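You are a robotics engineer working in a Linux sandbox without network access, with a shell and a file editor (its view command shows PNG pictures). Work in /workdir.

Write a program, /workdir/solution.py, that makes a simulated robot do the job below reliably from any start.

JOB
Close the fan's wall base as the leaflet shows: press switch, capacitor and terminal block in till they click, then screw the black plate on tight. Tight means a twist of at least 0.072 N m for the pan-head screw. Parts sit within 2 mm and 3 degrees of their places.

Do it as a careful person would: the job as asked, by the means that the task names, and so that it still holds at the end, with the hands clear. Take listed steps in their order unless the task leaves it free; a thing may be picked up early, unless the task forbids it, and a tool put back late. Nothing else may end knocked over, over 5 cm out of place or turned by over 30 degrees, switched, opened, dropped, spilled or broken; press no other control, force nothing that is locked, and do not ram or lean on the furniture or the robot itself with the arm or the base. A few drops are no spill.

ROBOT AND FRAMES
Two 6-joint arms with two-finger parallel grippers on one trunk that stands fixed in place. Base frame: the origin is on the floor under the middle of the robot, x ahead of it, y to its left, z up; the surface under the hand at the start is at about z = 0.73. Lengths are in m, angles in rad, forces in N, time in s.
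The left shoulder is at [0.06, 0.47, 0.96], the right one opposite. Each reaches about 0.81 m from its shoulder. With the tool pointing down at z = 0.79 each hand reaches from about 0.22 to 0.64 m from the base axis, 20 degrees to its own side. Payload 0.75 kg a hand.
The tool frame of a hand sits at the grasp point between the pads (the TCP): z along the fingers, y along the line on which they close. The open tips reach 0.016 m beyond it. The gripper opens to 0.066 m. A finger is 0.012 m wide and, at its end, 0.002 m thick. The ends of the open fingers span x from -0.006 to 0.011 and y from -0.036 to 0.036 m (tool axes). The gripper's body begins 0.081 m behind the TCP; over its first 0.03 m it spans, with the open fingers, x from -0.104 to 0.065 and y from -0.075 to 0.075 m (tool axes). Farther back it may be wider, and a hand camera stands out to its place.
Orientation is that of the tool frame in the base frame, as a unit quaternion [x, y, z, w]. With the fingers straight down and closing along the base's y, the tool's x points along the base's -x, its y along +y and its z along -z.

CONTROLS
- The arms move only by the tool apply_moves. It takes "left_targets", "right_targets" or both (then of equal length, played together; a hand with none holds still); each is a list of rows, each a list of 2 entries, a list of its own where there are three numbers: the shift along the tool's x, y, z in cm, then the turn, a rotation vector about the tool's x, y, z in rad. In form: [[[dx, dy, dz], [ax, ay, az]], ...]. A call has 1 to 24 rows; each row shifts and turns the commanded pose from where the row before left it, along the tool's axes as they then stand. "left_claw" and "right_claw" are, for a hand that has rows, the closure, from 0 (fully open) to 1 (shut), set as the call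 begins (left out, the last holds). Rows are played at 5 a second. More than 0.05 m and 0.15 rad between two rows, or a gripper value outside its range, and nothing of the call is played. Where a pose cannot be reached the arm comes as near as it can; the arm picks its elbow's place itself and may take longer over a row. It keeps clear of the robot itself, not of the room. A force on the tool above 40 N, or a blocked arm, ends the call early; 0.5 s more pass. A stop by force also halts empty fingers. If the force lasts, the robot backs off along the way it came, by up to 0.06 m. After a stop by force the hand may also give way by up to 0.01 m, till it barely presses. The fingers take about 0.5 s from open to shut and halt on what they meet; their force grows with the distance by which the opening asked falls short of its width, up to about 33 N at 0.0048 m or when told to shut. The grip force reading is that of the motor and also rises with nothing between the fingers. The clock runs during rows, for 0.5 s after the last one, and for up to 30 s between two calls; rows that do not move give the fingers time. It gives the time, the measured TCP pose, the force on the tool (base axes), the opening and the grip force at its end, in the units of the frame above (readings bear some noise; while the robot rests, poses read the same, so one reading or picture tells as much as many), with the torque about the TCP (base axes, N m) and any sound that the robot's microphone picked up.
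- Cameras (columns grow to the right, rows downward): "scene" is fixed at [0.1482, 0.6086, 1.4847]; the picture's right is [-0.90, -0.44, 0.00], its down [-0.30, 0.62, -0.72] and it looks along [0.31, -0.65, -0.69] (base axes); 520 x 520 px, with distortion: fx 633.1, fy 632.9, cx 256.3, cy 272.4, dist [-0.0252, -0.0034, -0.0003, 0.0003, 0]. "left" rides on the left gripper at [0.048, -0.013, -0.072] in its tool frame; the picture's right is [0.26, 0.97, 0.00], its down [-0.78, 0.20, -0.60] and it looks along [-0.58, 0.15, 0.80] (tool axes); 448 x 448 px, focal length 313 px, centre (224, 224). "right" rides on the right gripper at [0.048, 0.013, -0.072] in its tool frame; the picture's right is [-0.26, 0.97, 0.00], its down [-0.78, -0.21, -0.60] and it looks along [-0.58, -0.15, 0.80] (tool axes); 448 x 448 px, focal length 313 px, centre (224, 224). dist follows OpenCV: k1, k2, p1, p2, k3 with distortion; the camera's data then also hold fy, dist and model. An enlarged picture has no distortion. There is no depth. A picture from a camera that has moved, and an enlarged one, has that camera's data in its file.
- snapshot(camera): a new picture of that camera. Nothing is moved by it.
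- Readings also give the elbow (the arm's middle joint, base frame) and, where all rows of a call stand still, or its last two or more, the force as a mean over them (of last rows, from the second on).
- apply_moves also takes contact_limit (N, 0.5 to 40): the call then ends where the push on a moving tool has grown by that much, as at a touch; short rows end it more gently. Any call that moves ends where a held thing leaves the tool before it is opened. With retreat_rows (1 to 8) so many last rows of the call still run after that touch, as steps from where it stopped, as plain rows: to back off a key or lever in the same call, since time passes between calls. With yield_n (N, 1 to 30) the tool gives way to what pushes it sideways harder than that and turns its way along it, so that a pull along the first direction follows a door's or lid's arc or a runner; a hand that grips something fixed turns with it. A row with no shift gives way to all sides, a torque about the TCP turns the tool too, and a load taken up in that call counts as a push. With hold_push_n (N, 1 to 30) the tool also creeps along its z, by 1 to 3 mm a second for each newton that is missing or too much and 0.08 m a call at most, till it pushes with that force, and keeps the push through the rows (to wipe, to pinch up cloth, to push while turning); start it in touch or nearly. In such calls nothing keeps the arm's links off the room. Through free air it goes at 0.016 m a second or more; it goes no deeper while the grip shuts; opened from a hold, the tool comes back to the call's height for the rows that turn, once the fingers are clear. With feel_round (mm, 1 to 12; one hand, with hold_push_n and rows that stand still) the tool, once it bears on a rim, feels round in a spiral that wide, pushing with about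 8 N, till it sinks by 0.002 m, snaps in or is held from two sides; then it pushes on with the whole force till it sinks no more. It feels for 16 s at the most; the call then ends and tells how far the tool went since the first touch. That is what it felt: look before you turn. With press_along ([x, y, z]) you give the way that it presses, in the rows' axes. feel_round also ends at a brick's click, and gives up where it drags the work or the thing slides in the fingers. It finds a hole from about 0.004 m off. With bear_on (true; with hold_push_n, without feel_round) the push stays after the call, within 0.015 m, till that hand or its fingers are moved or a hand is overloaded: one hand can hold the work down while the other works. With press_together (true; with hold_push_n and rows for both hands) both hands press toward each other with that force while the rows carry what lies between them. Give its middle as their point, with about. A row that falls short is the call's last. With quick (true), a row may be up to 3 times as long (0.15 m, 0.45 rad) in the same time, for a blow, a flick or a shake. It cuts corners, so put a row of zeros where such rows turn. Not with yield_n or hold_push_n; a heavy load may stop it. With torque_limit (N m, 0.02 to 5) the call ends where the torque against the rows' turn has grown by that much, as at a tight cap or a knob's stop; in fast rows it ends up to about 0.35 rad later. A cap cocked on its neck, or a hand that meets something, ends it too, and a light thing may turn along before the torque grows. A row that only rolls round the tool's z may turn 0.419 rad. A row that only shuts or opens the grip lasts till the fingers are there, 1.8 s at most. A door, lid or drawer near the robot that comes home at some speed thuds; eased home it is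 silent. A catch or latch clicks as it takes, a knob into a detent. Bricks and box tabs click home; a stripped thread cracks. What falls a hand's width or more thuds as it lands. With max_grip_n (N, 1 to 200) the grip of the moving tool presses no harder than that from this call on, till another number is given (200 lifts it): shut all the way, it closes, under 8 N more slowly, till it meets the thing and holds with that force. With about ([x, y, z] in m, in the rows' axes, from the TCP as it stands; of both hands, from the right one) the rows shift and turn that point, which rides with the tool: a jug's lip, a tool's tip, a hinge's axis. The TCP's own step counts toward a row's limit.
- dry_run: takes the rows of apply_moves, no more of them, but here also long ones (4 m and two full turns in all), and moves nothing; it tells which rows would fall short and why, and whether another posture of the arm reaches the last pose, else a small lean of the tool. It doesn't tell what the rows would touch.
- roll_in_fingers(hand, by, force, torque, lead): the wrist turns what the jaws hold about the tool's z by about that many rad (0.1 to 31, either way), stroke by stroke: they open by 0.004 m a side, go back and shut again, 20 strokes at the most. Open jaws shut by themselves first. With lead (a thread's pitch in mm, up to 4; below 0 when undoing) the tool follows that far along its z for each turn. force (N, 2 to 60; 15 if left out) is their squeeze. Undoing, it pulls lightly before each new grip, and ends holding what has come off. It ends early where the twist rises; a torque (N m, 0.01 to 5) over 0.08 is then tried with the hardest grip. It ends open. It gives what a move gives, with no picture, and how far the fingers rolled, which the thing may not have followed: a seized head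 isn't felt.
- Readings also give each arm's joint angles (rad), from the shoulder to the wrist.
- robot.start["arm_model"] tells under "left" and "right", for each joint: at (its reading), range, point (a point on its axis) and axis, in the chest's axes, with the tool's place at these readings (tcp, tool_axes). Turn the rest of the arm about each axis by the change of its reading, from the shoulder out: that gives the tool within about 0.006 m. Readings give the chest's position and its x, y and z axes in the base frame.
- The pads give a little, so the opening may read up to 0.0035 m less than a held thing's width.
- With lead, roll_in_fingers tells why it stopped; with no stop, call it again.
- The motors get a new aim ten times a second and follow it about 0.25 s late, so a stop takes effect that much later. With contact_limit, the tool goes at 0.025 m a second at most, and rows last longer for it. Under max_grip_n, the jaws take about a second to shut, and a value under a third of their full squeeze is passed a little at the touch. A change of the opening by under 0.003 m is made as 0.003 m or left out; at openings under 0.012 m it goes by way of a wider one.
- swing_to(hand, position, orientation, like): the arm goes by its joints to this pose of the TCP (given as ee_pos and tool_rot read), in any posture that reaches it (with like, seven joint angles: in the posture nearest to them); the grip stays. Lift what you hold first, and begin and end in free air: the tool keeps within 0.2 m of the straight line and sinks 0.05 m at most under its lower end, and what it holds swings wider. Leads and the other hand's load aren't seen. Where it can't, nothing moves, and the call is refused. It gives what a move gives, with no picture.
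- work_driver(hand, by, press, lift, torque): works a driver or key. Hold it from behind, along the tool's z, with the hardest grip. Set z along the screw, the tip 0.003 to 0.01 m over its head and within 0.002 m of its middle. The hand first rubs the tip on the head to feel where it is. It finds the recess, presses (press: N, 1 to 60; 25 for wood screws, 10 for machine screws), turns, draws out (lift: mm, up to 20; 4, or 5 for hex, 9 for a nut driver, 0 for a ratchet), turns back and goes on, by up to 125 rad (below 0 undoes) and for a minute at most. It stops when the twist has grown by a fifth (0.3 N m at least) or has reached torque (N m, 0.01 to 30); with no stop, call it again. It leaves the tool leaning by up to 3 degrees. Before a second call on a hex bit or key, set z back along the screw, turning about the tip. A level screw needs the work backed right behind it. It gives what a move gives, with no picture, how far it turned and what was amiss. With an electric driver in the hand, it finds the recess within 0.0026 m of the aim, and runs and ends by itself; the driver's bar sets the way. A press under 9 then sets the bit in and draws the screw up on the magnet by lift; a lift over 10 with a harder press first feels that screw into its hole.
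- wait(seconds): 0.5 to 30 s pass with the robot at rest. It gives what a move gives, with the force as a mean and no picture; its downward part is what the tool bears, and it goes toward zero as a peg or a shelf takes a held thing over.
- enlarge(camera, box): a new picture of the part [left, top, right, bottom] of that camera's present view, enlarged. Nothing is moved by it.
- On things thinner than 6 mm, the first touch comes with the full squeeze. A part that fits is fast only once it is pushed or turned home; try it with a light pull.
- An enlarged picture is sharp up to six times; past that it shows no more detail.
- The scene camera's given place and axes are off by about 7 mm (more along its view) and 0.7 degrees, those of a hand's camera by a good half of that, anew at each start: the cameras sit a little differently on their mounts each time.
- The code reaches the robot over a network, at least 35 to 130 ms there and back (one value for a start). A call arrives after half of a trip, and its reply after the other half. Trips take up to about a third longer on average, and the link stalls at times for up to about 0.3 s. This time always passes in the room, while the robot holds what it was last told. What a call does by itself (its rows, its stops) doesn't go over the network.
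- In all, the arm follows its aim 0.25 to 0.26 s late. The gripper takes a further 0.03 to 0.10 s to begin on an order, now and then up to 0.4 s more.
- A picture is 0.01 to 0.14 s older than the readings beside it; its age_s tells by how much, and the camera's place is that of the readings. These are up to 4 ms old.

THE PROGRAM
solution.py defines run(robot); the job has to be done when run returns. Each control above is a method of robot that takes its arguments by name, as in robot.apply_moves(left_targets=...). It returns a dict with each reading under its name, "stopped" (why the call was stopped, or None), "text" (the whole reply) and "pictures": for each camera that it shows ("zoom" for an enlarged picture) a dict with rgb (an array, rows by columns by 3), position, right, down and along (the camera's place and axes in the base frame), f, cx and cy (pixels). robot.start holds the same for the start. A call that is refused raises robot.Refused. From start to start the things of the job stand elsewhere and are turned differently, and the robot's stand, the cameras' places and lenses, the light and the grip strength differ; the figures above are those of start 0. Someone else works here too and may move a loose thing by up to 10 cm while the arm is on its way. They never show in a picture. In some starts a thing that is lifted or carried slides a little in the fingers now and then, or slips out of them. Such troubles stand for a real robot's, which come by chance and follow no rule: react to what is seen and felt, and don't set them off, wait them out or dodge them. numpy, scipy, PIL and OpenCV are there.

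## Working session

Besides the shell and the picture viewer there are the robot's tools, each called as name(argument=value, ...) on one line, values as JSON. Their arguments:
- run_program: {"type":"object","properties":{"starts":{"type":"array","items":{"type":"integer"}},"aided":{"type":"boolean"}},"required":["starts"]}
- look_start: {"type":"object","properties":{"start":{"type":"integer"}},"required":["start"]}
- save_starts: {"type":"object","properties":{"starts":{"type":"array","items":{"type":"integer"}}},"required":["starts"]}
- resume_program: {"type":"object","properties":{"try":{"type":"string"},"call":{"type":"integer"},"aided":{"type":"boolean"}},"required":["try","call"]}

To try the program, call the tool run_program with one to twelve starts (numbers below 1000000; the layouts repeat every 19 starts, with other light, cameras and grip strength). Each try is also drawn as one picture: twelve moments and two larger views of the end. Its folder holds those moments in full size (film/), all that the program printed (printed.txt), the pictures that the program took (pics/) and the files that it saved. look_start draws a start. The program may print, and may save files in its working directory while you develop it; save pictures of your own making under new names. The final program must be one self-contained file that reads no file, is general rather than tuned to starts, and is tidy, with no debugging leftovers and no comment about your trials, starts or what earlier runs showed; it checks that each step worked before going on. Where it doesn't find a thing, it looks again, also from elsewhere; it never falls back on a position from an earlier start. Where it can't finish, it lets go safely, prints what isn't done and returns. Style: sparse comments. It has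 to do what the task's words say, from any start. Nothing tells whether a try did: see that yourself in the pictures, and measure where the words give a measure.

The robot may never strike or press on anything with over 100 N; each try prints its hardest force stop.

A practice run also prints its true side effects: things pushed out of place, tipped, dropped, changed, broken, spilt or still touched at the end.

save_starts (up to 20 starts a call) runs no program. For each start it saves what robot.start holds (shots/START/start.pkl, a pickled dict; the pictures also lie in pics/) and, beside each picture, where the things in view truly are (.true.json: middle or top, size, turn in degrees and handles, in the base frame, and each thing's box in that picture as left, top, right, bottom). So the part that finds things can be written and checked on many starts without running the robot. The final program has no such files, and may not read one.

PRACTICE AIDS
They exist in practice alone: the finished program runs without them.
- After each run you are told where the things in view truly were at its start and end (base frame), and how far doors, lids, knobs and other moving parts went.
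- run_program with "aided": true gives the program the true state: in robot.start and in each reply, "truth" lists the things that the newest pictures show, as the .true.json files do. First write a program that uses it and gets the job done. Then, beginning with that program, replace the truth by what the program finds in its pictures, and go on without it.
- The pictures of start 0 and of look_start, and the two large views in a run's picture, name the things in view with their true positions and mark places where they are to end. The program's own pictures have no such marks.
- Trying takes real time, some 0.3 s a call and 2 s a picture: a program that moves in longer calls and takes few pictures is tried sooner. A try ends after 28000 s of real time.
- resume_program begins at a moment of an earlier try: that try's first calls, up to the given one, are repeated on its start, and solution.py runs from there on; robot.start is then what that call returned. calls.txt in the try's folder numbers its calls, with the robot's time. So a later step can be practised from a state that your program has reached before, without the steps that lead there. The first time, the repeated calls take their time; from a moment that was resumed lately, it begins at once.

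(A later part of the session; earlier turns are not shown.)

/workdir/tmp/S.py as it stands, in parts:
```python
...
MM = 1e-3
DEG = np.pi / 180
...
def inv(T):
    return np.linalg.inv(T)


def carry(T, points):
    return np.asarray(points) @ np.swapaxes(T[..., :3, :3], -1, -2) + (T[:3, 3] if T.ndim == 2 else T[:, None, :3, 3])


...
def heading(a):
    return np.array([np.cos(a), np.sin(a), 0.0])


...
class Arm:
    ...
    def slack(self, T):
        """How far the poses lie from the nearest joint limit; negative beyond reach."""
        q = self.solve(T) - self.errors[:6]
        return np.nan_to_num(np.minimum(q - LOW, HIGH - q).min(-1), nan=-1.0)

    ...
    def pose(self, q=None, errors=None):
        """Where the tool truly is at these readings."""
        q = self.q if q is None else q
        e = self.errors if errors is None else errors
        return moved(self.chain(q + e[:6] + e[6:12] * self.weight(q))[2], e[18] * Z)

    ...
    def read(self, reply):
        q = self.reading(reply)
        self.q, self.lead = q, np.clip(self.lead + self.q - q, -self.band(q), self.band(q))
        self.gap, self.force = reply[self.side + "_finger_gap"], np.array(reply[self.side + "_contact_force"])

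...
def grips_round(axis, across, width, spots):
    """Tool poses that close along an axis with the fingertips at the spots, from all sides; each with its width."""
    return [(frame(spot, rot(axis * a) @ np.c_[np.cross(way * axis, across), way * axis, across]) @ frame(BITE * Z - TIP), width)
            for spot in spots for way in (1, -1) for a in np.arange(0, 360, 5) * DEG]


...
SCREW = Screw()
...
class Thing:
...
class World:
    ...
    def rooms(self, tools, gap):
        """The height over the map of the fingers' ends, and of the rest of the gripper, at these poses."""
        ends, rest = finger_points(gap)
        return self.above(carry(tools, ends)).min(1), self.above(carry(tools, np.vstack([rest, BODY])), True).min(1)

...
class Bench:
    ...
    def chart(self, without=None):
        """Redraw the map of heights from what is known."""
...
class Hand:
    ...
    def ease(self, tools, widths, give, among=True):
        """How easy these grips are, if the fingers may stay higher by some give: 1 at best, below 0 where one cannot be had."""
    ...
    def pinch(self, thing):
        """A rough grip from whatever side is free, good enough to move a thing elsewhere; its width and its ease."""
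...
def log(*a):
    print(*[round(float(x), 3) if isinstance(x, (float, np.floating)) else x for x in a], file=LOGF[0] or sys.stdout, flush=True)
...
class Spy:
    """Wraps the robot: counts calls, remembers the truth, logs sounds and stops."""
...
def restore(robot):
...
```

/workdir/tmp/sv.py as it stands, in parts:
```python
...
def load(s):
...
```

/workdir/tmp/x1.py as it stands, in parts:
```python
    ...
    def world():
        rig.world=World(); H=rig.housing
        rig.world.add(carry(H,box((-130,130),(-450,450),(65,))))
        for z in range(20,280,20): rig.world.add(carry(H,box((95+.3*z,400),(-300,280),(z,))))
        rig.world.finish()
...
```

View /workdir/runs/068_start109/film.png

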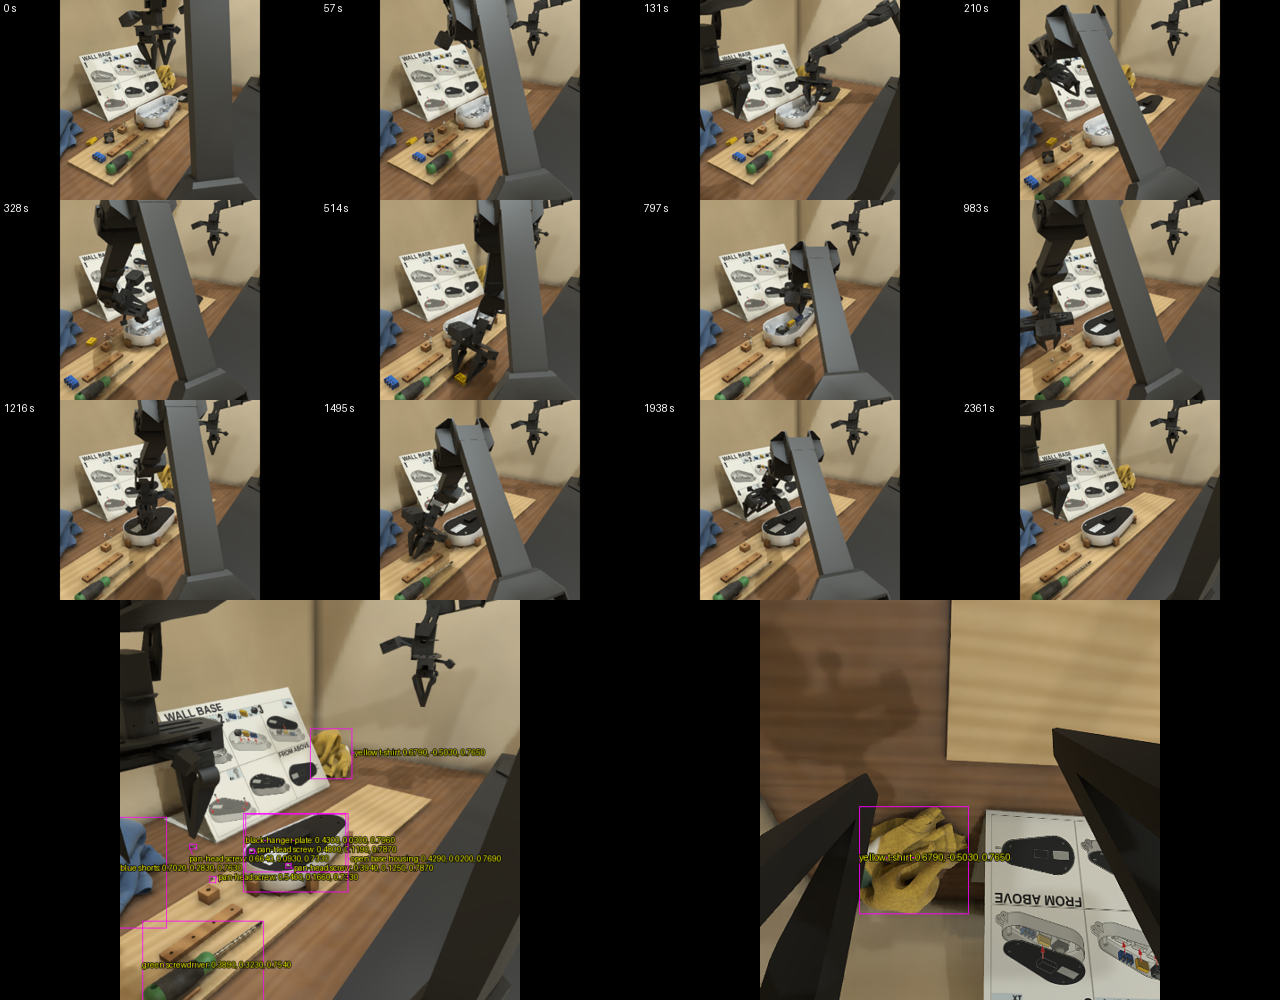

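```bash
cd /workdir; ls runs/068_start109/pics | tail -24; cat tmp/kv.py; cat lib/d_things.py; cat lib/z_dev.py
```

```text
890_zoom.json
890_zoom.png
895_zoom.json
895_zoom.png
897_zoom.json
897_zoom.png
902_zoom.json
902_zoom.png
925_zoom.json
925_zoom.png
927_zoom.json
927_zoom.png
930_zoom.json
930_zoom.png
934_zoom.json
934_zoom.png
954_zoom.json
954_zoom.png
957_zoom.json
957_zoom.png
972_zoom.json
972_zoom.png
991_zoom.json
991_zoom.png
"""kv.py run/log.pkl tag,tag [first n] -> out.png of kept views with their points"""
from S import *
ims=[]
for path in sys.argv[1].split(','):
  for d in pickle.load(open('/workdir/runs/'+path,'rb')):
    if d['tag'] in sys.argv[2].split(','):
        p=d['views'][-1]; v=View(p,p['pose']); v.rgb=255*(v.rgb/255)**.7
        pts=d.get('points',())
        if 'kind' in d and 'pose' in d: pts=carry(d['pose'],[k for k in (*PARTS,SCREW) if k.name==d['kind']][0].corners)
        im=overlay(v,pts[::2] if len(pts)>60 else pts,k=float(os.environ.get('K',.8))); cv2.putText(im,'%s %s'%(d['tag'],d.get('call','')),(5,18),0,.6,(255,255,0),2); ims.append(im)
if len(sys.argv)>3: ims=ims[int(sys.argv[3]):][:int(sys.argv[4])]
print(len(ims)); sheet('out.png',ims,int(os.environ.get('C',4)))
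# The things of the job. The housing's frame lies on the table under the middle of its rim, y toward the wide end.

RIM, BOSS_TOP, SEAT_FLOOR = 62, 57, 30
BOSSES = ((-43, 92), (43, 92), (-22, -98), (22, -98))


def pear(inset, z, n=1):
    """Edges along the housing's outline, inset by some mm."""
    wide, narrow = np.array([0, 60.5, z]), np.array([0, -84.5, z])
    slant = np.arcsin(24 / 145)
    right, left, R, r = heading(-slant), heading(np.pi + slant), 68 - inset, 44 - inset
    return np.vstack([arc(wide, R, 30 * n, -slant, np.pi + slant), line(wide + R * left, narrow + r * left, 18 * n),
                      arc(narrow, r, 18 * n, np.pi + slant, 2 * np.pi - slant),
                      line(narrow + r * right, wide + R * right, 18 * n)])


SHELL = np.vstack([pear(0, RIM)[:, :3], pear(2, 19)[:, :3]])


def open_housing_edges(filled):
    edges = [pear(0, RIM, 2)]
    for x, y in BOSSES:
        edges += [arc(np.array([x, y, BOSS_TOP]), 6.5, 16), reverse(arc(np.array([x, y, BOSS_TOP]), 4, 14))]
    for y, offset in ((60.5, 11.5), (6, 12.5), (-48, 14.5))[filled:]:
        edges += [reverse(oblong(0, y + side * offset, SEAT_FLOOR, 3, 3, 3)) for side in (-1, 1)]
    return np.vstack(edges)


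def find_shell(view, expected, spread, unsure):
    """A rough pose of the housing from its outline."""
    turns = np.arange(-2.5, 2.6, 0.25 if spread[5, 5] > 0.01 else 0.5) * min(np.sqrt(spread[5, 5]), 0.15)
    lifts = np.arange(-2, 3) * min(np.sqrt(spread[2, 2]), 0.012)
    guess = expected
    for window in (min(3 * unsure + 0.01, 0.2), 0.012):
        poses = [flat_frame(*guess[:2, 3], yaw_of(expected) + a, TABLE + z) for a in turns for z in lifts]
        guess = match_level(view, [SHELL], "grey", poses, RIM * MM, window)
    return fit(lambda v, T: [("grey", *silhouette(v, T, [SHELL]))], [view], expected, spread, np.array([7, 5, 3]) * MM, guess)[0]


BOARD_TOP, STRIP_TOP, STAND_TOP = 9, 19, 29
PLANK = box((-95, 95), (-445, 415), (0, BOARD_TOP))
STRIP = box((-18, 8), (182.5, 327.5), (BOARD_TOP, STRIP_TOP))
STAND = box((42, 68), (177, 203), (BOARD_TOP, STAND_TOP))
STAND_HOLE = np.array([55, 190, STAND_TOP])


def board_edges(view, T):
    """The board's upper edges that face away from the camera, and the holes in its fixtures."""
    rim = oblong(0, -15, BOARD_TOP, 95, 430, 70)
    rim = rim[(np.cross(Z, rim[:, 3:]) * (carry(inv(T), view.pose[:3, 3]) - rim[:, :3])).sum(1) > 0]
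    holes = [arc(np.array([-5, 195 + 40 * i, STRIP_TOP]), 2.6, 10) for i in range(4)] + [arc(STAND_HOLE, 3.9, 12)]
    return [("light", rim[abs(rim[:, 1]) > 0.15]), ("dark", np.vstack(holes))]


HOLES = [drum(3, (STRIP_TOP,), -5, 195 + 40 * i) for i in range(4)] + [drum(4, (STAND_TOP,), *STAND_HOLE[:2])]
DRIVER = [box((-66, -58), (186, 290), (14, 24)), box((-79, -45), (286, 395), (BOARD_TOP, 40))]
FIXTURES = [PLANK, STRIP, STAND, *DRIVER, box((-86, -38), (330, 370), (15,)), box((-11, 11), (128, 142), (39,)),
            *(drum(13, (39,), side * x, y) for side in (-1, 1) for x, y in ((72, 60), (46, -103)))]
INSIDE = [pear(0, 24)[:, :3], box((-14, 14), (-150, -128), (55,)), *(drum(6.5, (BOSS_TOP,), *boss) for boss in BOSSES),
          box((-21, 21), (39, 82), (38,)), box((-12, 12), (-72, 28), (38,))]


PLATE_TOP = 60
HANGER = box((-15, 15), (-15, 35), (PLATE_TOP, 75))
LID = [np.vstack([pear(3.5, z)[:, :3] for z in (BOSS_TOP, PLATE_TOP)]), HANGER]
LID_EDGES = [("dark", pear(3.5, PLATE_TOP, 2)), ("light", oblong(0, 80, 60.3, 15, 28, 12))]
CLOSED_EDGES = [("light", pear(0, RIM, 2)), ("dark", pear(3.1, RIM - 1.2, 2)), LID_EDGES[1]]
import os, pickle, sys, time
np.set_printoptions(suppress=True, linewidth=200, precision=2)
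LOGF = [None]
def log(*a):
    print(*[round(float(x), 3) if isinstance(x, (float, np.floating)) else x for x in a], file=LOGF[0] or sys.stdout, flush=True)
def overlay(view, points=(), k=1.5, im=None, col=(255, 0, 0)):
    if im is None: im = cv2.resize(np.clip(view.rgb, 0, 255).astype(np.uint8), None, fx=k, fy=k, interpolation=cv2.INTER_CUBIC)
    if len(points):
        for u, v in (view.project(points) + .5) * k - .5:
            if 0 <= u < im.shape[1] - 1 and 0 <= v < im.shape[0] - 1: cv2.circle(im, (int(u * 8), int(v * 8)), 9, col, -1, cv2.LINE_AA, 3)
    return im
def sheet(name, ims, cols=4):
    ims = list(ims)
    while len(ims) % cols: ims.append(ims[0] * 0)
    cv2.imwrite(name, np.vstack([np.hstack(ims[i:i + cols]) for i in range(0, len(ims), cols)])[..., ::-1])
KEPT = []; TRUTH = {}
import collections; DBG = collections.deque(maxlen=int(os.environ.get("NDBG", 0)))
def keep(rig, s, tag, **more):
    KEPT.append(dict(tag=tag, side=s.arm.side, q=s.q, gap=s.gap, tool=s.tool, places=rig.places.copy(), mount=s.arm.mount, errors=s.arm.errors,
        views=[dict(rgb=np.clip(v.rgb * s.arm.white + .5, 0, 255).astype(np.uint8), f=v.f, cx=v.centre[0] + .5, cy=v.centre[1] + .5, pose=v.pose) for v in s.views], truth=SPY[0].truth if SPY[0] else None, white=s.arm.white, **more))
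SPY = [None]
class Spy:
    """Wraps the robot: counts calls, remembers the truth, logs sounds and stops."""
    def __init__(self, robot):
        self.robot, self.start, self.Refused, self.n, self.truth, self.time = robot, robot.start, robot.Refused, 0, robot.start.get('truth'), 0; SPY[0] = self
    def __getattr__(self, name):
        def call(**k):
            if self.time > LIMIT[0]: raise Quit()
            self.n += 1; r = getattr(self.robot, name)(**k)
            if r.get('truth'): self.truth = r['truth']
            self.time = r.get('time', self.time); self.last = r
            extra = [l for l in r['text'].splitlines() if l.strip() and not l.startswith(('left_', 'right_', 'time', 'chest', 'truth', 'left joints', 'right joints')) and name not in ('snapshot', 'enlarge')]
            extra = [l for l in extra if not l.startswith('stops so far')]
            if extra and VERBOSE[0]: log('  [%d %s t=%.0f]' % (self.n, name, self.time), ' / '.join(extra)[:400])
            return r
        return call
VERBOSE = [True]
def save(job, name):
    import io
    class P(pickle.Pickler):
        def persistent_id(self, o):
            if isinstance(o, Spy): return 'robot'
            if isinstance(o, World): return 'world'
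            if isinstance(o, Kind): return o.name
            if isinstance(o, View): return 'view'
            if isinstance(o, type) and o.__name__ in globals() and o is globals()[o.__name__] and o.__module__ not in ('numpy', 'builtins'): return 'class ' + o.__name__
    f = io.BytesIO(); P(f).dump(job); open(name + '.ck', 'wb').write(f.getvalue()); log('checkpoint', name, 'call', SPY[0].n, 'time', SPY[0].time)
def restore(robot):
    import io, base64
    class U(pickle.Unpickler):
        def persistent_load(self, k):
            if k.startswith('class '): return globals()[k[6:]]
            return {'robot': robot, 'world': None, 'view': None, **{o.name: o for o in globals().values() if isinstance(o, Kind)}}[k]
    job = U(io.BytesIO(base64.b64decode(STATE))).load()
    job.rig.sightings = [(s[0].arm, s[0].q, *s[1:]) if len(s) == 4 else s for s in job.rig.sightings]
    job.rig.stale = False
    for arm in job.rig.arms:
        if not hasattr(arm, 'drift'): arm.drift = np.zeros(6); arm.squeezing = False
    job.screws.tried = getattr(job.screws, 'tried', set())
    job.bench.refuted = getattr(job.bench, 'refuted', [])
    job.bench.chart(); return job
def keep_view(view, tag, points=(), **more):
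    KEPT.append(dict(tag=tag, views=[dict(rgb=np.clip(view.rgb + .5, 0, 255).astype(np.uint8), f=view.f, cx=view.centre[0] + .5, cy=view.centre[1] + .5, pose=view.pose)], points=points, white=1.0, call=SPY[0].n if SPY[0] else 0, **more))
def screw_truth(pose):
    T = [t for t in SPY[0].truth or [] if t['name'] == 'pan-head screw' and norm(np.array(t['centre']) - pose[:3, 3]) < .025]
    return [(t['centre'][2], t['yaw'], t['tilt']) for t in T]
def near_truth(pose):
    T = [(norm(np.array(t['centre']) - pose[:3, 3]), t) for t in (SPY[0].truth if SPY[0] else None) or [] if any(k in t['name'] for k in ('head screw', 'switch', 'capac', 'terminal'))]
    if not T: return ''
    d, t = min(T, key=lambda a: a[0])
    return '<%s %.0fmm tilt %d>' % (t['name'].split()[-1], d / MM, t['tilt']) if d < .025 else '<nothing>'
def probe(rig, kind, tag):
    rig.robot.snapshot(camera="left")
    log('probe', tag, [(t['name'], t['centre'], t['yaw'], t['tilt']) for t in SPY[0].truth or [] if kind.name.split()[0] in t['name']])
LIMIT = [1e9]
class Quit(BaseException): pass
def rss():
    import resource; return resource.getrusage(resource.RUSAGE_SELF).ru_maxrss // 1024
FORCES = []
```

```bash
cd /workdir; cat lib/f_rig.py
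```

```text
# The robot: moving, looking, and calibrating both arms on the housing

ARM_SPREAD = np.r_[0.025, 0.02, 0.03, 0.05, 0.035, 0.07, 0, 0.001, 0.001, 0.004, 0.004, 0.01,
                   np.full(3, 0.3 * MM), np.full(3, 0.003), 1.5 * MM]
JITTER = np.repeat([[0.4 * MM, 0.0015, 0.1 * MM, 0.002], [0.4 * MM, 0.0015, 0.1 * MM, 0.0003]], 3, 1)
HOUSING, BOARD = 0, 1
STILL = [[0, 0, 0], [0, 0, 0]]


def parking(arm):
    return frame((0.34, -0.4 * arm.sign, 0.99), leaning(0.25 * arm.sign, 0))


class Shot:
    """The pictures that a hand's camera takes from one place."""

    def __init__(self, rig, arm):
        rig.refresh()
        rig.stale = True
        self.robot, self.arm, self.q, self.gap = rig.robot, arm, arm.q.copy(), arm.gap
        self.tool = arm.pose()
        self.views = []

    def add(self, picture):
        view = View(picture, self.tool @ self.arm.lens(), self.arm.white)
        view.hide_fingers(self.tool, self.gap, 0.7 * MM)
        self.views.append(view)
        return view

    def whole(self):
        return self.add(self.robot.snapshot(camera=self.arm.side)["pictures"][self.arm.side])

    def zoom(self, point, radius):
        v = carry(inv(self.tool @ self.arm.lens()), point)
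        f = self.arm.f / max(v[2], 0.02)
        half = int(np.clip(radius * f, 38, 224))
        left, top = (int(c) for c in np.clip(224 + f * v[:2] - half, 0, 448 - 2 * half))
        reply = self.robot.enlarge(camera=self.arm.side, box=[left, top, left + 2 * half, top + 2 * half])
        return self.add(reply["pictures"]["zoom"])

    def place(self, tool):
        self.tool = tool
        for view in self.views:
            view.pose = tool @ self.arm.lens()


class Rig:
    def __init__(self, robot):
        self.robot = robot
        self.left, self.right = self.arms = Arm("left", robot.start), Arm("right", robot.start)
        self.places = np.array([(0.5, -0.1, 0.0)] * 2)
        self.doubt = np.diag(np.r_[ARM_SPREAD, ARM_SPREAD, np.zeros(6)] ** 2)
        self.unsettle(0.1, 0.2, MM)
        self.world = World()
        self.clicked = self.stale = False

    @property
    def housing(self):
        return flat_frame(*self.places[HOUSING])

    @property
    def board(self):
        return flat_frame(*self.places[BOARD])

    def other(self, arm):
        return self.right if arm is self.left else self.left

    def take(self, reply):
        for arm in self.arms:
            arm.read(reply)
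        self.stale = False
        self.clicked |= bool(re.search(r"heard:.*(snap|click)", reply["text"]))
        return reply

    def swing(self, arm, command):
        T = arm.chain(command)[2]
        self.take(self.robot.swing_to(hand=arm.side, position=T[:3, 3].tolist(), like=np.insert(command, 2, 0).tolist(),
                                      orientation=Rotation.from_matrix(T[:3, :3]).as_quat().tolist()))
        arm.command = command

    def reset(self, arm):
        """Give an arm a known command where it stands."""
        arm.drift = np.zeros(6)
        try:
            self.swing(arm, arm.aim(arm.q))
        except self.robot.Refused:
            arm.command = arm.q.copy()
        arm.lead = np.zeros(6)

    def play(self, paths, gap=None, rest=0, **options):
        """Run the arms' commands through lists of joint vectors, all of one length."""
        rows = {arm: [] for arm in paths}
        for commands in zip(*paths.values()):
            n = max(arm.rows_to(command) for arm, command in zip(paths, commands))
            for arm, command in zip(paths, commands):
                poses = [arm.chain(c)[2] for c in np.linspace(arm.command, command, n + 1)]
                steps = [twist(inv(a) @ b).reshape(2, 3) * [[100], [1]] for a, b in zip(poses, poses[1:])]
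                rows[arm] += np.round(steps, 8).tolist()
                arm.command, arm.lead = command, arm.lead + command - arm.command
        for arm in paths:
            rows[arm] += [STILL] * rest
            if gap is not None:
                arm.squeezing = gap == 0
                options[arm.side + "_claw"] = float(np.clip(1 - gap / WIDEST, 0, 1))
        for i in range(0, len(rows[arm]), 24):
            reply = self.take(self.robot.apply_moves(**{a.side + "_targets": r[i:i + 24] for a, r in rows.items()}, **options))
            if reply["stopped"] or "out of reach" in reply["text"]:
                for arm in paths:
                    log("stop", arm.side, arm.q, arm.force, twist(arm.pose()), "apart %.0f room %.0f" % (self.apart(arm, arm.q) / MM, self.clearance(arm, arm.q) / MM))  # dbg
                    self.reset(arm)
                raise Trouble(f"a move was stopped: {reply['stopped'] or 'out of reach'}")
        return reply

    @staticmethod
    def commands(arm, course):
        """Commands that lead an arm along a course of readings, and the way each joint goes last."""
        commands, way, mark = [], np.zeros(6), arm.q.copy()
        for q in course:
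            going = abs(q - mark) > 0.0008
            way, mark = np.where(going, np.sign(q - mark), way), np.where(going, q, mark)
            commands.append(np.where(way != 0, arm.aim(q, way), arm.command))
        return commands, way

    def follow(self, arm, course, free=True, **options):
        commands, way = self.commands(arm, course)
        reply = self.play({arm: commands}, **options)
        arm.lead = np.where(way != 0, way * arm.band(arm.q), arm.lead)
        arm.learn(0.55 * free)
        return reply

    def glide(self, arm, T, pace=20 * MM, **options):
        """Move the tool straight to a pose, at a pace per row."""
        here = arm.pose()
        step = twist(inv(here) @ T)
        n = 1 + int(max(norm(step[:3]) / pace, norm(step[3:]) / 0.1))
        return self.follow(arm, [arm.joints(blend(here, T, (i + 1) / n)) for i in range(n)], **options)

    def shift(self, arm, by, rows=1, free=True, **options):
        """Shift the command without turning it, which the arm follows most finely."""
        T, q, band = moved(arm.chain(arm.command)[2], arm.errors[18] * Z), arm.q, arm.band(arm.q)
        commands = [arm.solve(moved(T, by * (i + 1) / rows)) for i in range(rows)]
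        if np.isnan(commands).any():
            raise Trouble(f"a place is beyond the {arm.side} arm's reach")
        lead = arm.lead + commands[-1] - arm.command
        reply = self.play({arm: commands}, **options)
        gone = arm.q - q - CREEP * np.clip(lead, -band, band)
        lead = np.clip(lead - (arm.q - q), -band, band)
        arm.lead = np.where(abs(gone) > 0.001, lead + np.clip(abs(gone) / 0.004, 0.5, 1) * (np.sign(gone) * band - lead), lead)
        arm.learn(0.6 * free)
        return reply

    def creep(self, arm, step, point=TIP, **options):
        by = arm.shift_for(step, point)
        return self.shift(arm, by, 1 + int(norm(by) / (3 * MM)), rest=1, **options)

    def refresh(self):
        """Read the arms anew if they had time to creep."""
        if self.stale:
            self.take(self.robot.wait(seconds=0.5))

    def settle(self, arm, goal, point=TIP, within=0.6 * MM, tries=8, height=0.5):
        """Bring a point of the tool to a place close by, a miss in z weighed by height. Gives the miss that is left."""
        self.refresh()
        for left in range(tries, -1, -1):
            miss = goal - carry(arm.pose(), point)
            off = norm(miss * (1, 1, height))
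            if off < within * (1 + 0.1 * (tries - left)) or not left:
                log("settle %d off %.1f" % (tries - left, off / MM)) if tries > 3 else None  # dbg
                return off
            self.creep(arm, 0.9 * miss, point)
            FORCES.append(norm(arm.force))  # dbg
            if norm(arm.force) > 28:
                log("blocked", arm.side, arm.q, arm.force, miss * 1000, "apart %.0f room %.0f" % (self.apart(arm, arm.q) / MM, self.clearance(arm, arm.q) / MM))  # dbg
                self.reset(arm)
                raise Trouble(f"the {arm.side} hand is blocked")

    def lower(self, arm, goal, point=TIP, within=0.8 * MM):
        """Bring a point of the tool straight down to a goal."""
        for height in (22, 16, 10, 5, 2):
            if carry(arm.pose(), point)[2] > goal[2] + (height + 2) * MM:
                self.settle(arm, goal + Z * height * MM, point, within * (1.2 + height / 10), 2)
        return self.settle(arm, goal, point, within)

    def alight(self, arm, goal, point=TIP):
        """Set a point of the tool down at a goal, or on what stops it just above, without dragging it. Gives the miss."""
        for _ in range(4):
            self.lower(arm, goal + Z * 3.5 * MM, point, 0.6 * MM)
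            self.creep(arm, goal - carry(arm.pose(), point), point, free=False)
            short = (carry(arm.pose(), point) - goal)[2]
            if short > 0.5 * MM:
                self.creep(arm, -Z * min(short, 2 * MM), point, free=False)
            miss = carry(arm.pose(), point) - goal
            log("alight %.1f" % (short / MM), miss * 1000)  # dbg
            if norm(miss[:2]) < 1.3 * MM:
                break
        return miss

    def descend(self, arm, goal, point):
        """Creep down toward a goal with a light push, which is taken back if something bars the way. Gives the place reached."""
        places, commands = [carry(arm.pose(), point)], [arm.command]
        while places[-1][2] > goal[2] + 0.5 * MM and len(places) < 9:
            self.creep(arm, np.clip(goal - places[-1], np.array((-0.7, -0.7, -2.2)) * MM, 0.7 * MM), point, free=False)
            places.append(carry(arm.pose(), point))
            commands.append(arm.command)
            if len(places) > 2 and (places[-3] - places[-1])[2] < 0.7 * MM:
                self.play({arm: [commands[-3]]})
                break
        log("   descend", np.array(places)[:, 2] * 1000 - goal[2] * 1000, (places[-1] - goal)[:2] * 1000, arm.force)  # dbg
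        return places[-1]

    def lean_on(self, arm, forces, point=TIP, start=None, rows=3):
        """Bear on what the tool touches with about these forces, one after the other."""
        q, commands = arm.q if start is None else start, [arm.command]
        for force in np.atleast_2d(forces):
            commands += list(np.linspace(commands[-1], arm.bearing(q, force, point), rows + 1)[1:])
        reply = self.play({arm: commands[1:]}, rest=1)
        arm.lead = np.clip(commands[-1] - arm.aim(arm.q), -arm.band(q), arm.band(q))
        return reply

    def wiggle(self, arm, push, point, start, sideways):
        """Bear down and nudge to all sides, so that a held thing finds its seat."""
        self.lean_on(arm, [sideways * heading(a) - Z * push for a in np.arange(9) * np.pi / 4] + [-Z * push], point, start, 2)

    def feel_round(self, arm, push, width):
        """Bear down and feel round in a spiral till the held thing sinks into its place, then ease off."""
        down = -arm.chain(arm.command)[2][2, :3]
        rows = {arm.side + "_targets": [STILL] * 6}
        self.take(self.robot.apply_moves(**rows, hold_push_n=push, feel_round=width / MM, press_along=down.tolist()))
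        log("felt", arm.force, "gap %.1f" % (arm.gap / MM))  # dbg
        self.reset(arm)

    def jaws(self, arm, gap, **options):
        return self.play({arm: [arm.command]}, gap=gap, rest=2, **options)

    def find_lens(self, arm, picture):
        """Place a hand's camera on its gripper by the outline of the open fingers. Tells if they were seen well."""
        view, edges = View(picture, from_twist(np.array(MOUNTS[arm.side]))), finger_edges(arm.gap)
        T, _, share = fit(lambda *_: [("dark", edges)], [view], np.eye(4), spread_of(3 * MM, 0.007),
                          np.array([2, 1.5, 1, 0.6, 0.4, 0.3]) * MM, match_fingers(view, edges))
        log("lens", arm.side, twist(T) * 1000, share)  # dbg
        if share > max(arm.lens_match, 0.5):
            arm.mount, arm.lens_match = inv(T) @ view.pose, share
        return arm.lens_match > 0.85

    def state(self):
        return np.r_[self.left.errors, self.right.errors, self.places.ravel()]

    def sighted(self, arm, q, which, x):
        """A thing's pose in an arm's camera under a state; its slope by the state, and the scatter about it."""
        first = 19 * self.arms.index(arm)
        own = np.r_[first:first + 19, np.arange(3) + 38 + 3 * which]
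        middle = frame(Z * 0.05 * (which == HOUSING))

        def seen(v):
            camera = arm.pose(q, v[:19]) @ from_twist(v[22:28]) @ arm.lens(v[:19])
            return inv(camera) @ flat_frame(*v[19:22]) @ middle @ from_twist(v[28:]) @ inv(middle)

        v = np.r_[x[own], np.zeros(12)]
        T, J = seen(v), np.zeros((6, len(x)))
        slope = np.array([twist(inv(T) @ seen(v + d)) for d in np.eye(len(v)) * 1e-4]).T / 1e-4
        J[:, own] = slope[:, :22]
        return T, J, slope[:, 22:] * JITTER[which] ** 2 @ slope[:, 22:].T

    def register(self, shot, edges, which=HOUSING):
        """Fit the housing or the board in a shot, and correct its place and the arm's model. Tells if it was seen."""
        shot.place(shot.arm.pose(shot.q))
        _, J, scatter = self.sighted(shot.arm, shot.q, which, self.state())
        expected, spread = flat_frame(*self.places[which]), J @ self.doubt @ J.T + scatter
        unsure = np.sqrt(np.trace(spread[:2, :2]) + 0.01 * spread[5, 5])
        guess = find_shell(shot.views[0], expected, spread, unsure) if which == HOUSING and unsure > 4 * MM else None
        reaches = [r * MM for r in (7, 5, 4, 3, 2.5, 2, 1.5, 1, 0.7, 0.5) if r * MM < 3 * unsure + MM]
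        T, information, share = fit(edges, shot.views, expected, spread, reaches, guess)
        surprise = twist(inv(expected) @ T)
        odd = np.sqrt(surprise @ np.linalg.solve(spread, surprise))
        log("register", shot.arm.side, which, "unsure %.1f share %.2f odd %.1f" % (unsure / MM, share, odd))  # dbg
        if share < 0.5 or odd > 7:
            return False
        noise = np.linalg.inv(information + np.eye(6))
        self.sightings.append((shot.arm, shot.q, which, inv(shot.views[0].pose) @ T, noise))
        self.adjust()
        shot.place(flat_frame(*self.places[which]) @ inv(T) @ shot.tool)
        if len(self.sightings) > 14:
            self.unsettle(0, 0)
        return True

    def adjust(self):
        """Solve for the arms' errors and the places from the sightings since the things last moved."""
        x0, doubt = self.prior
        x = self.state()
        for _ in range(3):
            slopes, misses, noises = [], [], []
            for arm, q, which, seen, noise in self.sightings:
                T, J, scatter = self.sighted(arm, q, which, x)
                slopes.append(J)
                misses.append(twist(inv(T) @ seen))
                noises.append(noise + scatter)
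            J = np.vstack(slopes)
            gain = doubt @ J.T @ np.linalg.inv(J @ doubt @ J.T + block_diag(*noises))
            step = x0 + gain @ (np.concatenate(misses) + J @ (x - x0)) - x
            x = x + step
            if abs(step).max() < 0.003:
                break
        self.left.errors, self.right.errors, self.places = x[:19], x[19:38], x[38:].reshape(2, 3)
        self.doubt = doubt - gain @ J @ doubt

    def unsettle(self, shift, turn, play=0.0):
        """Allow for the board having slid with the housing, and for the housing's play in its cradle."""
        self.doubt = (self.doubt + self.doubt.T) / 2
        self.doubt[38:, 38:] += np.kron(np.ones((2, 2)), np.diag([shift, shift, turn]) ** 2)
        self.doubt[38:41, 38:41] += np.diag([play, play, play / 0.1]) ** 2
        self.prior, self.sightings = (self.state(), self.doubt), []

    def apart(self, arm, q):
        """The room between an arm at these readings and the other arm."""
        other = self.other(arm)
        own, others = (np.vstack([a.limbs(j), carry(a.pose(j), BULK)]) for a, j in ((arm, q), (other, other.q)))
        return norm(own[:, None] - others).min() - 0.07

    def clearance(self, arm, q, gap=None):
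        """The room between an arm at these readings and all else, while its fingers go to a gap."""
        T, gaps = arm.pose(q), [arm.gap] if gap is None else np.linspace(gap, arm.gap, int(1.9 + abs(gap - arm.gap) / 0.025))
        room = [self.world.room(T[None], gap)[0] for gap in gaps]
        room += [self.world.above(arm.limbs(q), True).min() - 0.04, self.apart(arm, q)]
        if arm.held is not None:
            room.append(self.world.above(carry(T, arm.held), True).min())
        return min(room)

    def draw_apart(self):
        """Move the hands away from each other if they are close."""
        for arm in sorted(self.arms * 2, key=lambda arm: -arm.pose()[2, 3]):
            if self.apart(arm, arm.q) < 0:
                self.reset(arm)
                goals = [moved(arm.pose(), 0.04 * unit(way)) for way in box((-1, 0, 1), (-1, 0, 1), (0, 1))]
                rooms = [self.clearance(arm, arm.joints(T)) if arm.slack(T) > 0 else -1 for T in goals]
                self.glide(arm, goals[np.argmax(rooms)], pace=8 * MM)

    def leg(self, arm, start, goal, gap):
        """A free course of readings, raised at the shoulder where it has to be; None if there is none."""
        n = 4 * (5 + int(abs(goal - start).max() / 0.1))
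        share = np.arange(1, n + 1) / n
        ends = self.clearance(arm, start, gap), self.clearance(arm, goal, gap)
        needed = np.minimum(0.025, np.minimum(ends[0] + 0.04 * share, ends[1] + 0.04 * (1 - share)) - 2 * MM)
        direct = start + share[:, None] * (goal - start)
        for rise in (0, 0.08, 0.16, 0.3, 0.5):
            lift = rise * np.eye(6)[1]
            if all(self.clearance(arm, q - lift, gap) >= need for q, need in zip(direct, needed)):
                course = list(direct[3::4] - lift)
                return course if rise == 0 else [start - lift, *course, goal - lift / 2, goal]
        return None

    def route(self, arm, goal, gap):
        """A course of readings to a goal, if need be by way of the parking place."""
        course, via = self.leg(arm, arm.q, goal, gap), arm.joints(parking(arm))
        if course is None:
            first, second = self.leg(arm, arm.q, via, gap), self.leg(arm, via, goal, gap)
            course = first and second and first + second
        if course is None:
            raise Trouble(f"the {arm.side} arm finds no free way")
        return course

    def travel(self, arm, T, gap=None, rest=0):
        if self.apart(arm, arm.joints(T)) < 0.03:
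            self.park(self.other(arm))
        self.reset(arm)
        self.follow(arm, self.route(arm, arm.joints(T), gap), gap=gap, rest=rest)

    def rise(self, arm, height=0.045, pace=10 * MM):
        """Lift the tool, as straight up as the arm's reach allows."""
        T = arm.pose()
        inward = unit((arm.shoulder - T[:3, 3]) * (1, 1, 0))
        ways = [moved(T, height * (Z + k * inward)) for k in (0, 0.2, 0.5)] + [moved(T, Z * height / 2)]
        self.glide(arm, next((way for way in ways if arm.slack(way) > 0), T), pace=pace, rest=1)

    def park(self, arm):
        if norm(twist(inv(parking(arm)) @ arm.pose())) > 0.05:
            self.travel(arm, parking(arm))

    def shadow(self, arm, target, sights):
        """Which sights to a target pass through a hand."""
        points = carry(inv(arm.pose()), target - sights[:, None] * np.arange(10, 160, 8)[:, None] * MM) - TIP
        return ((abs(points[..., 2] + 0.1) < 0.105) & (norm(points[..., :2]) < 0.015 - 0.7 * points[..., 2])).any(1)

    def vantage(self, arm, gap, target, distance, side=(0, 0, 1), roll=None, avoid=(), pixel=(215, 190)):
        """The way to a place where the camera sees a target from about the given side, not along earlier sights."""
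        sights = np.array([-Z] + [heading(a) * np.sin(b) - Z * np.cos(b)
                                  for b in np.arange(10, 71, 10) * DEG for a in np.arange(0, 360, 20) * DEG])
        cost = angle(-sights, np.array(side, float)) + sum(2 * np.maximum(0, 0.6 - angle(sights, sight)) for sight in avoid)
        cost += 2 * (self.world.hides(target, sights) | self.shadow(self.other(arm), target, sights))
        grids = np.meshgrid(range(len(sights)), np.arange(0, 360, 15) * DEG, (0, 0.04, 0.08, 0.14))
        k, rolls, farther = (grid.ravel() for grid in grids)
        right = unit(np.cross(sights[k], np.c_[np.cos(rolls), np.sin(rolls), 0 * rolls]))
        T = np.tile(np.eye(4), (len(k), 1, 1))
        T[:, :3, :3] = np.stack([right, np.cross(sights[k], right), sights[k]], -1)
        T[:, :3, 3] = target - (distance + farther)[:, None] * sights[k]
        T = T @ from_twist(np.array([0, 0, 0, pixel[1] - 224, 224 - pixel[0], 0]) / 313) @ inv(arm.lens())
        slack, q = arm.slack(T), arm.solve(T)
        cost = cost[k] + 8 * farther + 0.05 * np.nan_to_num(abs(q - arm.q).sum(1)) - np.minimum(slack, 0.25)
        others = carry(self.other(arm).pose(), BULK)
        cost += 3 * (norm(carry(T, np.outer((0, -0.1), Z))[:, :, None] - others).min((1, 2)) < 0.13)
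        if roll is not None:
            cost += 0.5 * abs(wrap(rolls - roll))
        for k in np.argsort(cost + 100 * (slack < 0.08))[:1200]:
            if slack[k] >= 0.08 and self.world.headroom(T[k]) > 0.01 and self.clearance(arm, q[k] - arm.errors[:6], gap) > 0.02:
                try:
                    return self.route(arm, arm.joints(T[k]), gap)
                except Trouble:
                    continue
        raise OutOfReach(f"the {arm.side} camera cannot be brought to look")

    def look(self, arm, target, distance, **wishes):
        gap = WIDEST if arm.held is None else None
        self.follow(arm, self.vantage(arm, gap, target, distance, **wishes), gap=gap, rest=2)
        return Shot(self, arm)
```

```bash
cd /workdir; cat tmp/t73.py; cat tmp/full.py tmp/dv.py; cat mk.py; grep -n "def finger_sections" -A14 lib/*.py
```

```text
import pickle,time,json,numpy as np
from S import *
class R:
    start=pickle.load(open('../shots/12/start.pkl','rb'))
    class Refused(Exception): pass
b=Bench(R()); rig=b.rig
rig.places[:]=(0.419,0.029,-0.05)
b.chart(); arm=rig.left; rig.right.q=rig.right.joints(parking(rig.right))
q=np.array([1.342, 0.96, 1.201, -0.911, 1.51, 0.627]); arm.q=q; arm.gap=.066
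g=np.array([ 0.92,  0.98 , 0.74, -0.06 , 1.51 ,-0.78]); n=19
print([int(1000*rig.clearance(arm,q+(g-q)*i/(4*n),.021)) for i in range(4*n+1)])
print(rig.world.headroom(arm.pose()))
t=time.time(); c=rig.leg(arm,q,g,.021); print(time.time()-t,np.round([arm.pose(x)[:3,3] for x in c[:4]],3))
for side in ((-1,0,.6),(0,0,1),(1,0,.6),(0,1,.6),(0,-1,.6)):
    t=time.time(); c=rig.vantage(arm,WIDEST,np.array([.42,.047,.776]),.16,side=side); print(time.time()-t,len(c), arm.pose(c[-1])[:3,3],rig.world.headroom(arm.pose(c[-1])))
UNTIL = None
def brief():
    T = SPY[0].truth or []
    return '; '.join('%s %s y%d t%d' % (t['name'].split()[-1], np.round(np.array(t.get('centre', t.get('top', (0, 0, 0)))) * 1000).astype(int).tolist(), t.get('yaw', 0), t.get('tilt', 0)) for t in T if any(k in t['name'] for k in ('head screw', 'switch', 'capac', 'terminal', 'plate', 'housing', 'base')))
def main(robot, job, rig):
    VERBOSE[0] = True
    LIMIT[0] = 4600
    first = getattr(job, 'step_no', 0)
    for i, (name, step, looker) in enumerate(job.steps()):
        if i < first: continue
        t0 = time.process_time()
        log('=== STEP', i, name, 'call', robot.n, 'time', robot.time)
        ok = job.attempt(name, step, looker)
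        log('=== DONE' if ok else '=== FAILED', i, name, 'cpu %.0f rss %d' % (time.process_time() - t0, rss()), brief())
        if not ok: break
        job.step_no = i + 1
        save(job, 's%02d' % (i + 1))
        pickle.dump(KEPT, open('log%02d.pkl' % i, 'wb')); KEPT.clear()
        if UNTIL is not None and i >= UNTIL: return
    job.attempt("clearing the hands", job.regroup, None)
    log('twists', job.screws.twists)
    log('forces', np.percentile(FORCES, (50, 90, 99, 100)))
IMS=[]
def peek(rig,P,tag,r=0.02,move=None,arm=None,d=(0.17,0.21,0.25,0.3)):
    arm=arm or rig.right
    if move is not None:
        for dist in d:
            try: rig.look(arm,P,dist,side=move); break
            except Trouble: pass
    s=Shot(rig,arm); v=s.zoom(P,r); keep(rig,s,tag)
    im=overlay(v,k=1); im=(255*(im/255.)**.7).astype(np.uint8); cv2.putText(im,tag,(5,20),0,.7,(255,0,0),2); IMS.append(im); return s
def truth(rig,near=None):
    for t in SPY[0].truth or []:
        if 'screw' in str(t.get('name')) and 'driver' not in str(t.get('name')): log('   truth',t)
def run(robot):
    LOGF[0]=open('out.txt','w'); robot=Spy(robot); job=restore(robot) if STATE else Job(robot)
    try: main(robot,job,job.rig)
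    except (Exception, Quit):
        import traceback; log(traceback.format_exc())
    finally:
        if IMS: sheet('sheet.png',IMS,3 if len(IMS)<10 else 4)
        pickle.dump(KEPT,open('log.pkl','wb')); log('end',robot.n,robot.time)
"""mk.py [--final] [extra files]: concatenates lib/[a-y]_*.py (+extras) into solution.py (or OUT=...)"""
import sys,glob,re,os
args=sys.argv[1:]; final='--final' in args; args=[a for a in args if a!='--final']
ck=[a for a in args if a.endswith('.ck')]; args=[a for a in args if a not in ck]
files=sorted(glob.glob('/workdir/lib/[a-y]_*.py'))+([] if final else ['/workdir/lib/z_dev.py'])+args
out='\n'.join(open(f).read().rstrip('\n')+'\n\n' for f in files)
import base64
if not final: out+='STATE=%r\n'%(base64.b64encode(open(ck[0],'rb').read()) if ck else None)
if final: out=''.join(l for l in out.splitlines(True) if not l.rstrip().endswith('# dbg'))
open(os.environ.get('OUT','/workdir/solution.py'),'w').write(out.rstrip('\n')+'\n')
lib/c_vision.py:14:def finger_sections(gap, side):
lib/c_vision.py-15-    """Corners of a finger's cross-sections, from its tip to its root, in the tool's frame."""
lib/c_vision.py-16-    sections = ((15.4, -1.2, 8.6, 0, 2.4), (-25, -16, 16.8, 4, 19.8), (-42, -22, 21, 6, 27), (-50, -25, 27, 6.5, 29),
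lib/c_vision.py-17-                (-58, -27, 28, 7, 30), (-81, -24, 22, 8, 32))
lib/c_vision.py-18-    return np.array([box((x0, x1), side * (np.array((y0, y1)) + gap / 2 / MM), (z,)) for z, x0, x1, y0, y1 in sections])
lib/c_vision.py-19-
lib/c_vision.py-20-
lib/c_vision.py-21-TONES = {
lib/c_vision.py-22-    "light": lambda r, g, b, level: (b / level) ** 1.3,
lib/c_vision.py-23-    "dark": lambda r, g, b, level: -((r + g + b) / 3 / level) ** 1.3,
lib/c_vision.py-24-    "grey": lambda r, g, b, level: np.clip(np.log((b + 12) / (r + 12)), -0.45, -0.05) * 2.5,
lib/c_vision.py-25-    "yellow": lambda r, g, b, level: (r + g - 2.8 * b) / 2 / level,
lib/c_vision.py-26-    "blue": lambda r, g, b, level: (b - r) / level,
lib/c_vision.py-27-    "any": lambda r, g, b, level: np.log(np.dstack([r + 20, b + 20, ((b + 15) / (r + 15)) ** 1.5])) * 0.6,
lib/c_vision.py-28-}
```

```bash
cd /workdir; OUT=tmp/S.py python mk.py; cd tmp; K=.6 C=5 python kv.py 068_start109/log.pkl close,pregrasp 0 25
```

```text
25
```

View /workdir/tmp/out.png

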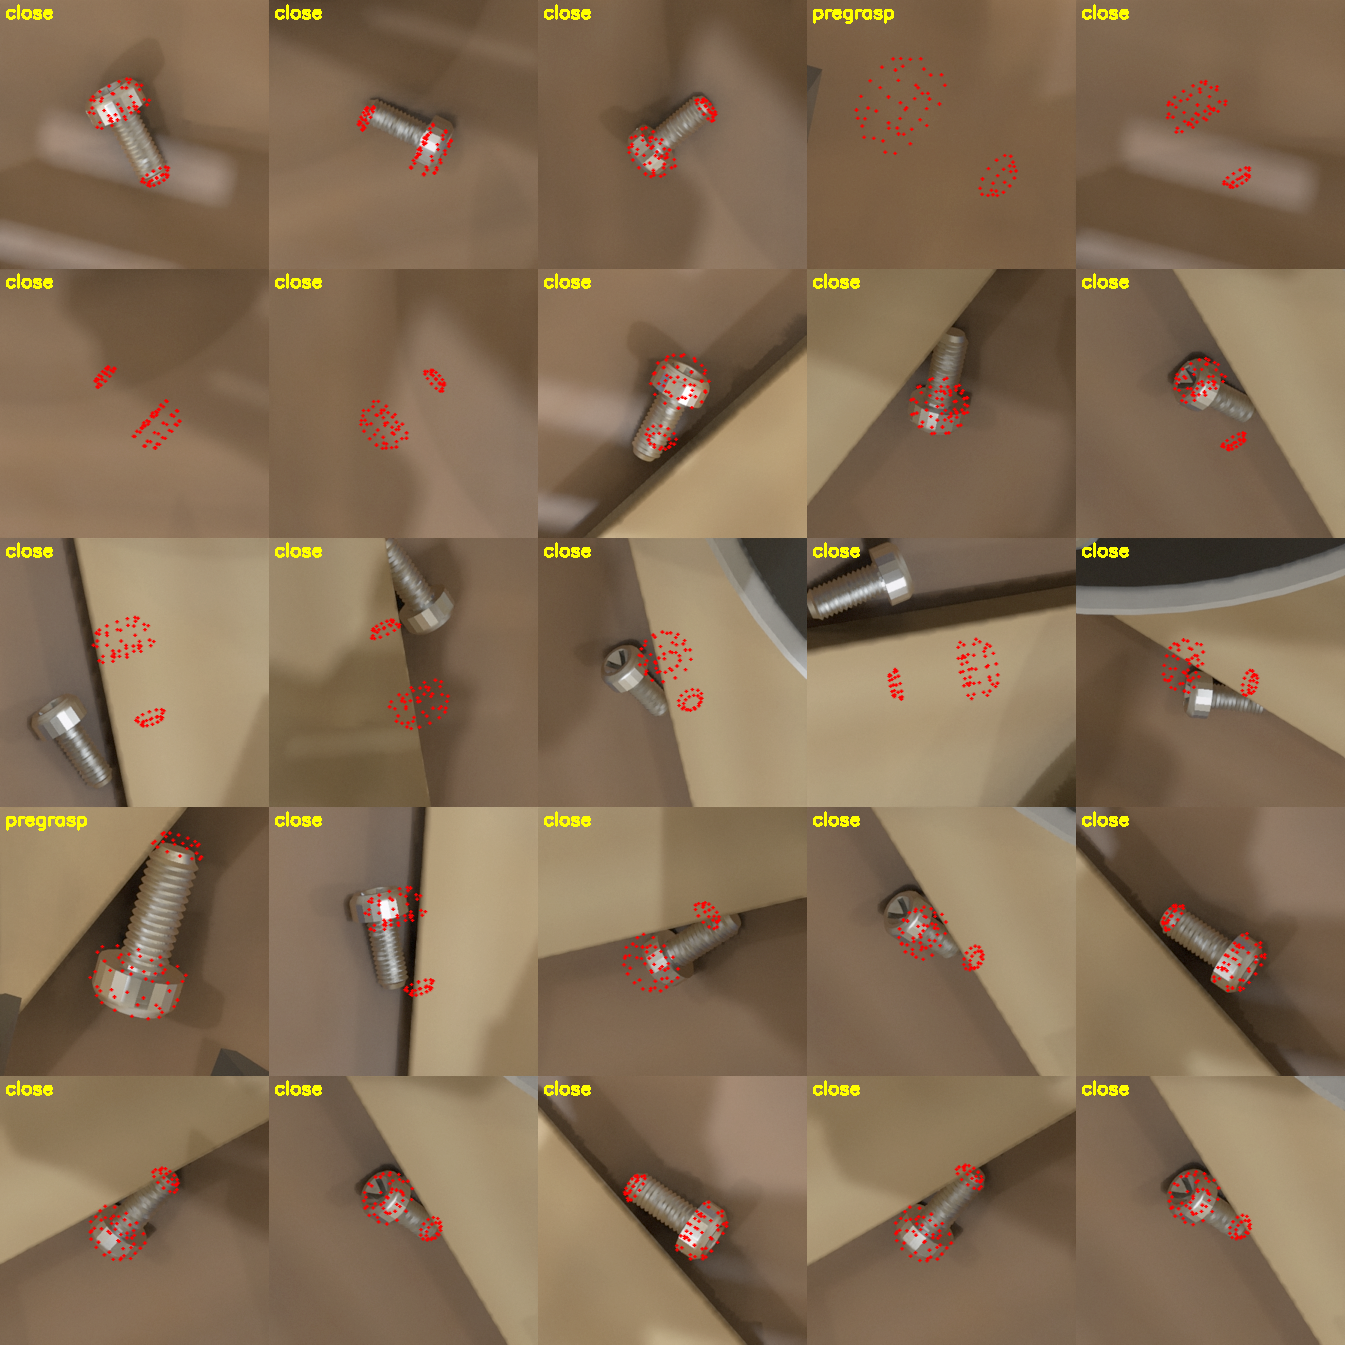

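```bash
cd /workdir/tmp; cat > t74.py <<'E'
import pickle,base64,time,numpy as np
import S
from S import *
class R:
    start=pickle.load(open('../shots/14/start.pkl','rb'))
    class Refused(Exception): pass
S.STATE=base64.b64encode(open('../runs/068_start109/s09.ck','rb').read())
job=restore(Spy(R())); rig,b,h=job.rig,job.bench,job.hand
K=pickle.load(open('../runs/068_start109/log.pkl','rb'))
d=[k for k in K if k['tag']=='close'][-1]
rig.places[:]=d['places']; print(rig.places, b.home[:3,3], [(t.place*1000).round() for t in b.loose])
t=Thing(SCREW,d['pose']); b.loose=[t]; b.chart(t)
print(carry(inv(rig.board),t.place)*1000, carry(inv(rig.board),carry(t.pose,SCREW.corners))[:,0].min()*1000)
print('pinch',h.pinch(t)[1:])
tools=t.pose@SCREW.grips
k=np.nonzero(tools[:,2,2]<-.55)[0]
e,r=rig.world.rooms(tools[k],0.018); print(np.c_[e*1000,r*1000,rig.left.slack(tools[k])].T)
for a in (0,10,20,30):
  for aside in (0,.3,.6,.8,-.3,-.6,-.8):
    A=(90-4+a)*DEG
    corners = carry(t.pose, t.kind.corners) - t.place
    span=corners@heading(A); spot=heading(A)*(span.max()+span.min())/2+heading(A+np.pi/2)*aside*SCREW.reach-Z*MM
    g=grips_round(heading(A),Z,np.ptp(span),[t.place+spot]); T=np.array([x[0] for x in g]); W=np.array([x[1] for x in g])
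    print(a,aside,'%.2f'%h.ease(T,W,SCREW.give).max(),end=' | ')
  print()
E
python t74.py
```

```text
[[ 0.42  0.03 -0.07]
 [ 0.42  0.03 -0.06]] [ 0.45 -0.09  0.73] [array([556.,  98., 735.]), array([606., 251., 761.]), array([515., 159., 744.])]
[ 99.85 144.47   3.8 ] 95.69432518845622
pinch (np.float64(0.016997185990088454), np.float64(-1.0))
[[  -8.96   -8.78   -8.57   -8.32   -8.04   -7.74   -7.4    -7.04   -6.66   -6.26   -5.84   -5.93   -6.34   -6.74   -7.12   -7.47   -7.8    -8.1    -8.37   -8.61   -8.82   -8.99   -8.96   -8.78
    -8.57   -8.32   -8.04   -7.74   -7.4    -7.04   -6.66   -6.26   -5.84   -5.93   -6.34   -6.74   -7.12   -7.47   -7.8    -8.1    -8.37   -8.61   -8.82   -8.99]
 [ -10.56   -2.98    0.86    4.52   14.04   17.77   23.75   29.18   31.14   32.82  -39.19  -41.94  -65.4   -69.54  -74.33  -79.74 -105.72 -112.23 -119.22 -126.63 -134.41 -153.18  -25.09  -12.1
    -8.46   -4.97    3.98    7.74   18.01   21.76   29.76   32.02   34.     -1.2   -43.39  -46.3   -69.88  -74.11  -78.96  -91.39  -98.14 -116.81 -123.71 -132.35]
 [   0.33    0.35    0.36    0.34    0.35    0.37    0.35    0.33    0.3     0.26    0.22    0.16    0.08   -0.03   -1.     -1.     -1.     -1.     -1.     -1.     -1.     -1.      0.32    0.34
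     0.36    0.34    0.34    0.37    0.36    0.34    0.32    0.28    0.24    0.18    0.11    0.02   -1.     -1.     -1.     -1.     -1.     -1.     -1.     -1.  ]]
0 0 -1.00 | 0 0.3 -1.00 | 0 0.6 -1.00 | 0 0.8 -1.00 | 0 -0.3 -1.00 | 0 -0.6 0.87 | 0 -0.8 1.00 | 
10 0 -1.00 | 10 0.3 -1.00 | 10 0.6 -1.00 | 10 0.8 -1.00 | 10 -0.3 -1.00 | 10 -0.6 -1.00 | 10 -0.8 0.87 | 
20 0 -1.00 | 20 0.3 -1.00 | 20 0.6 -1.00 | 20 0.8 -1.00 | 20 -0.3 -1.00 | 20 -0.6 -1.00 | 20 -0.8 -1.00 | 
30 0 -1.00 | 30 0.3 -1.00 | 30 0.6 -1.00 | 30 0.8 -1.00 | 30 -0.3 -1.00 | 30 -0.6 -1.00 | 30 -0.8 -1.00 | 
```

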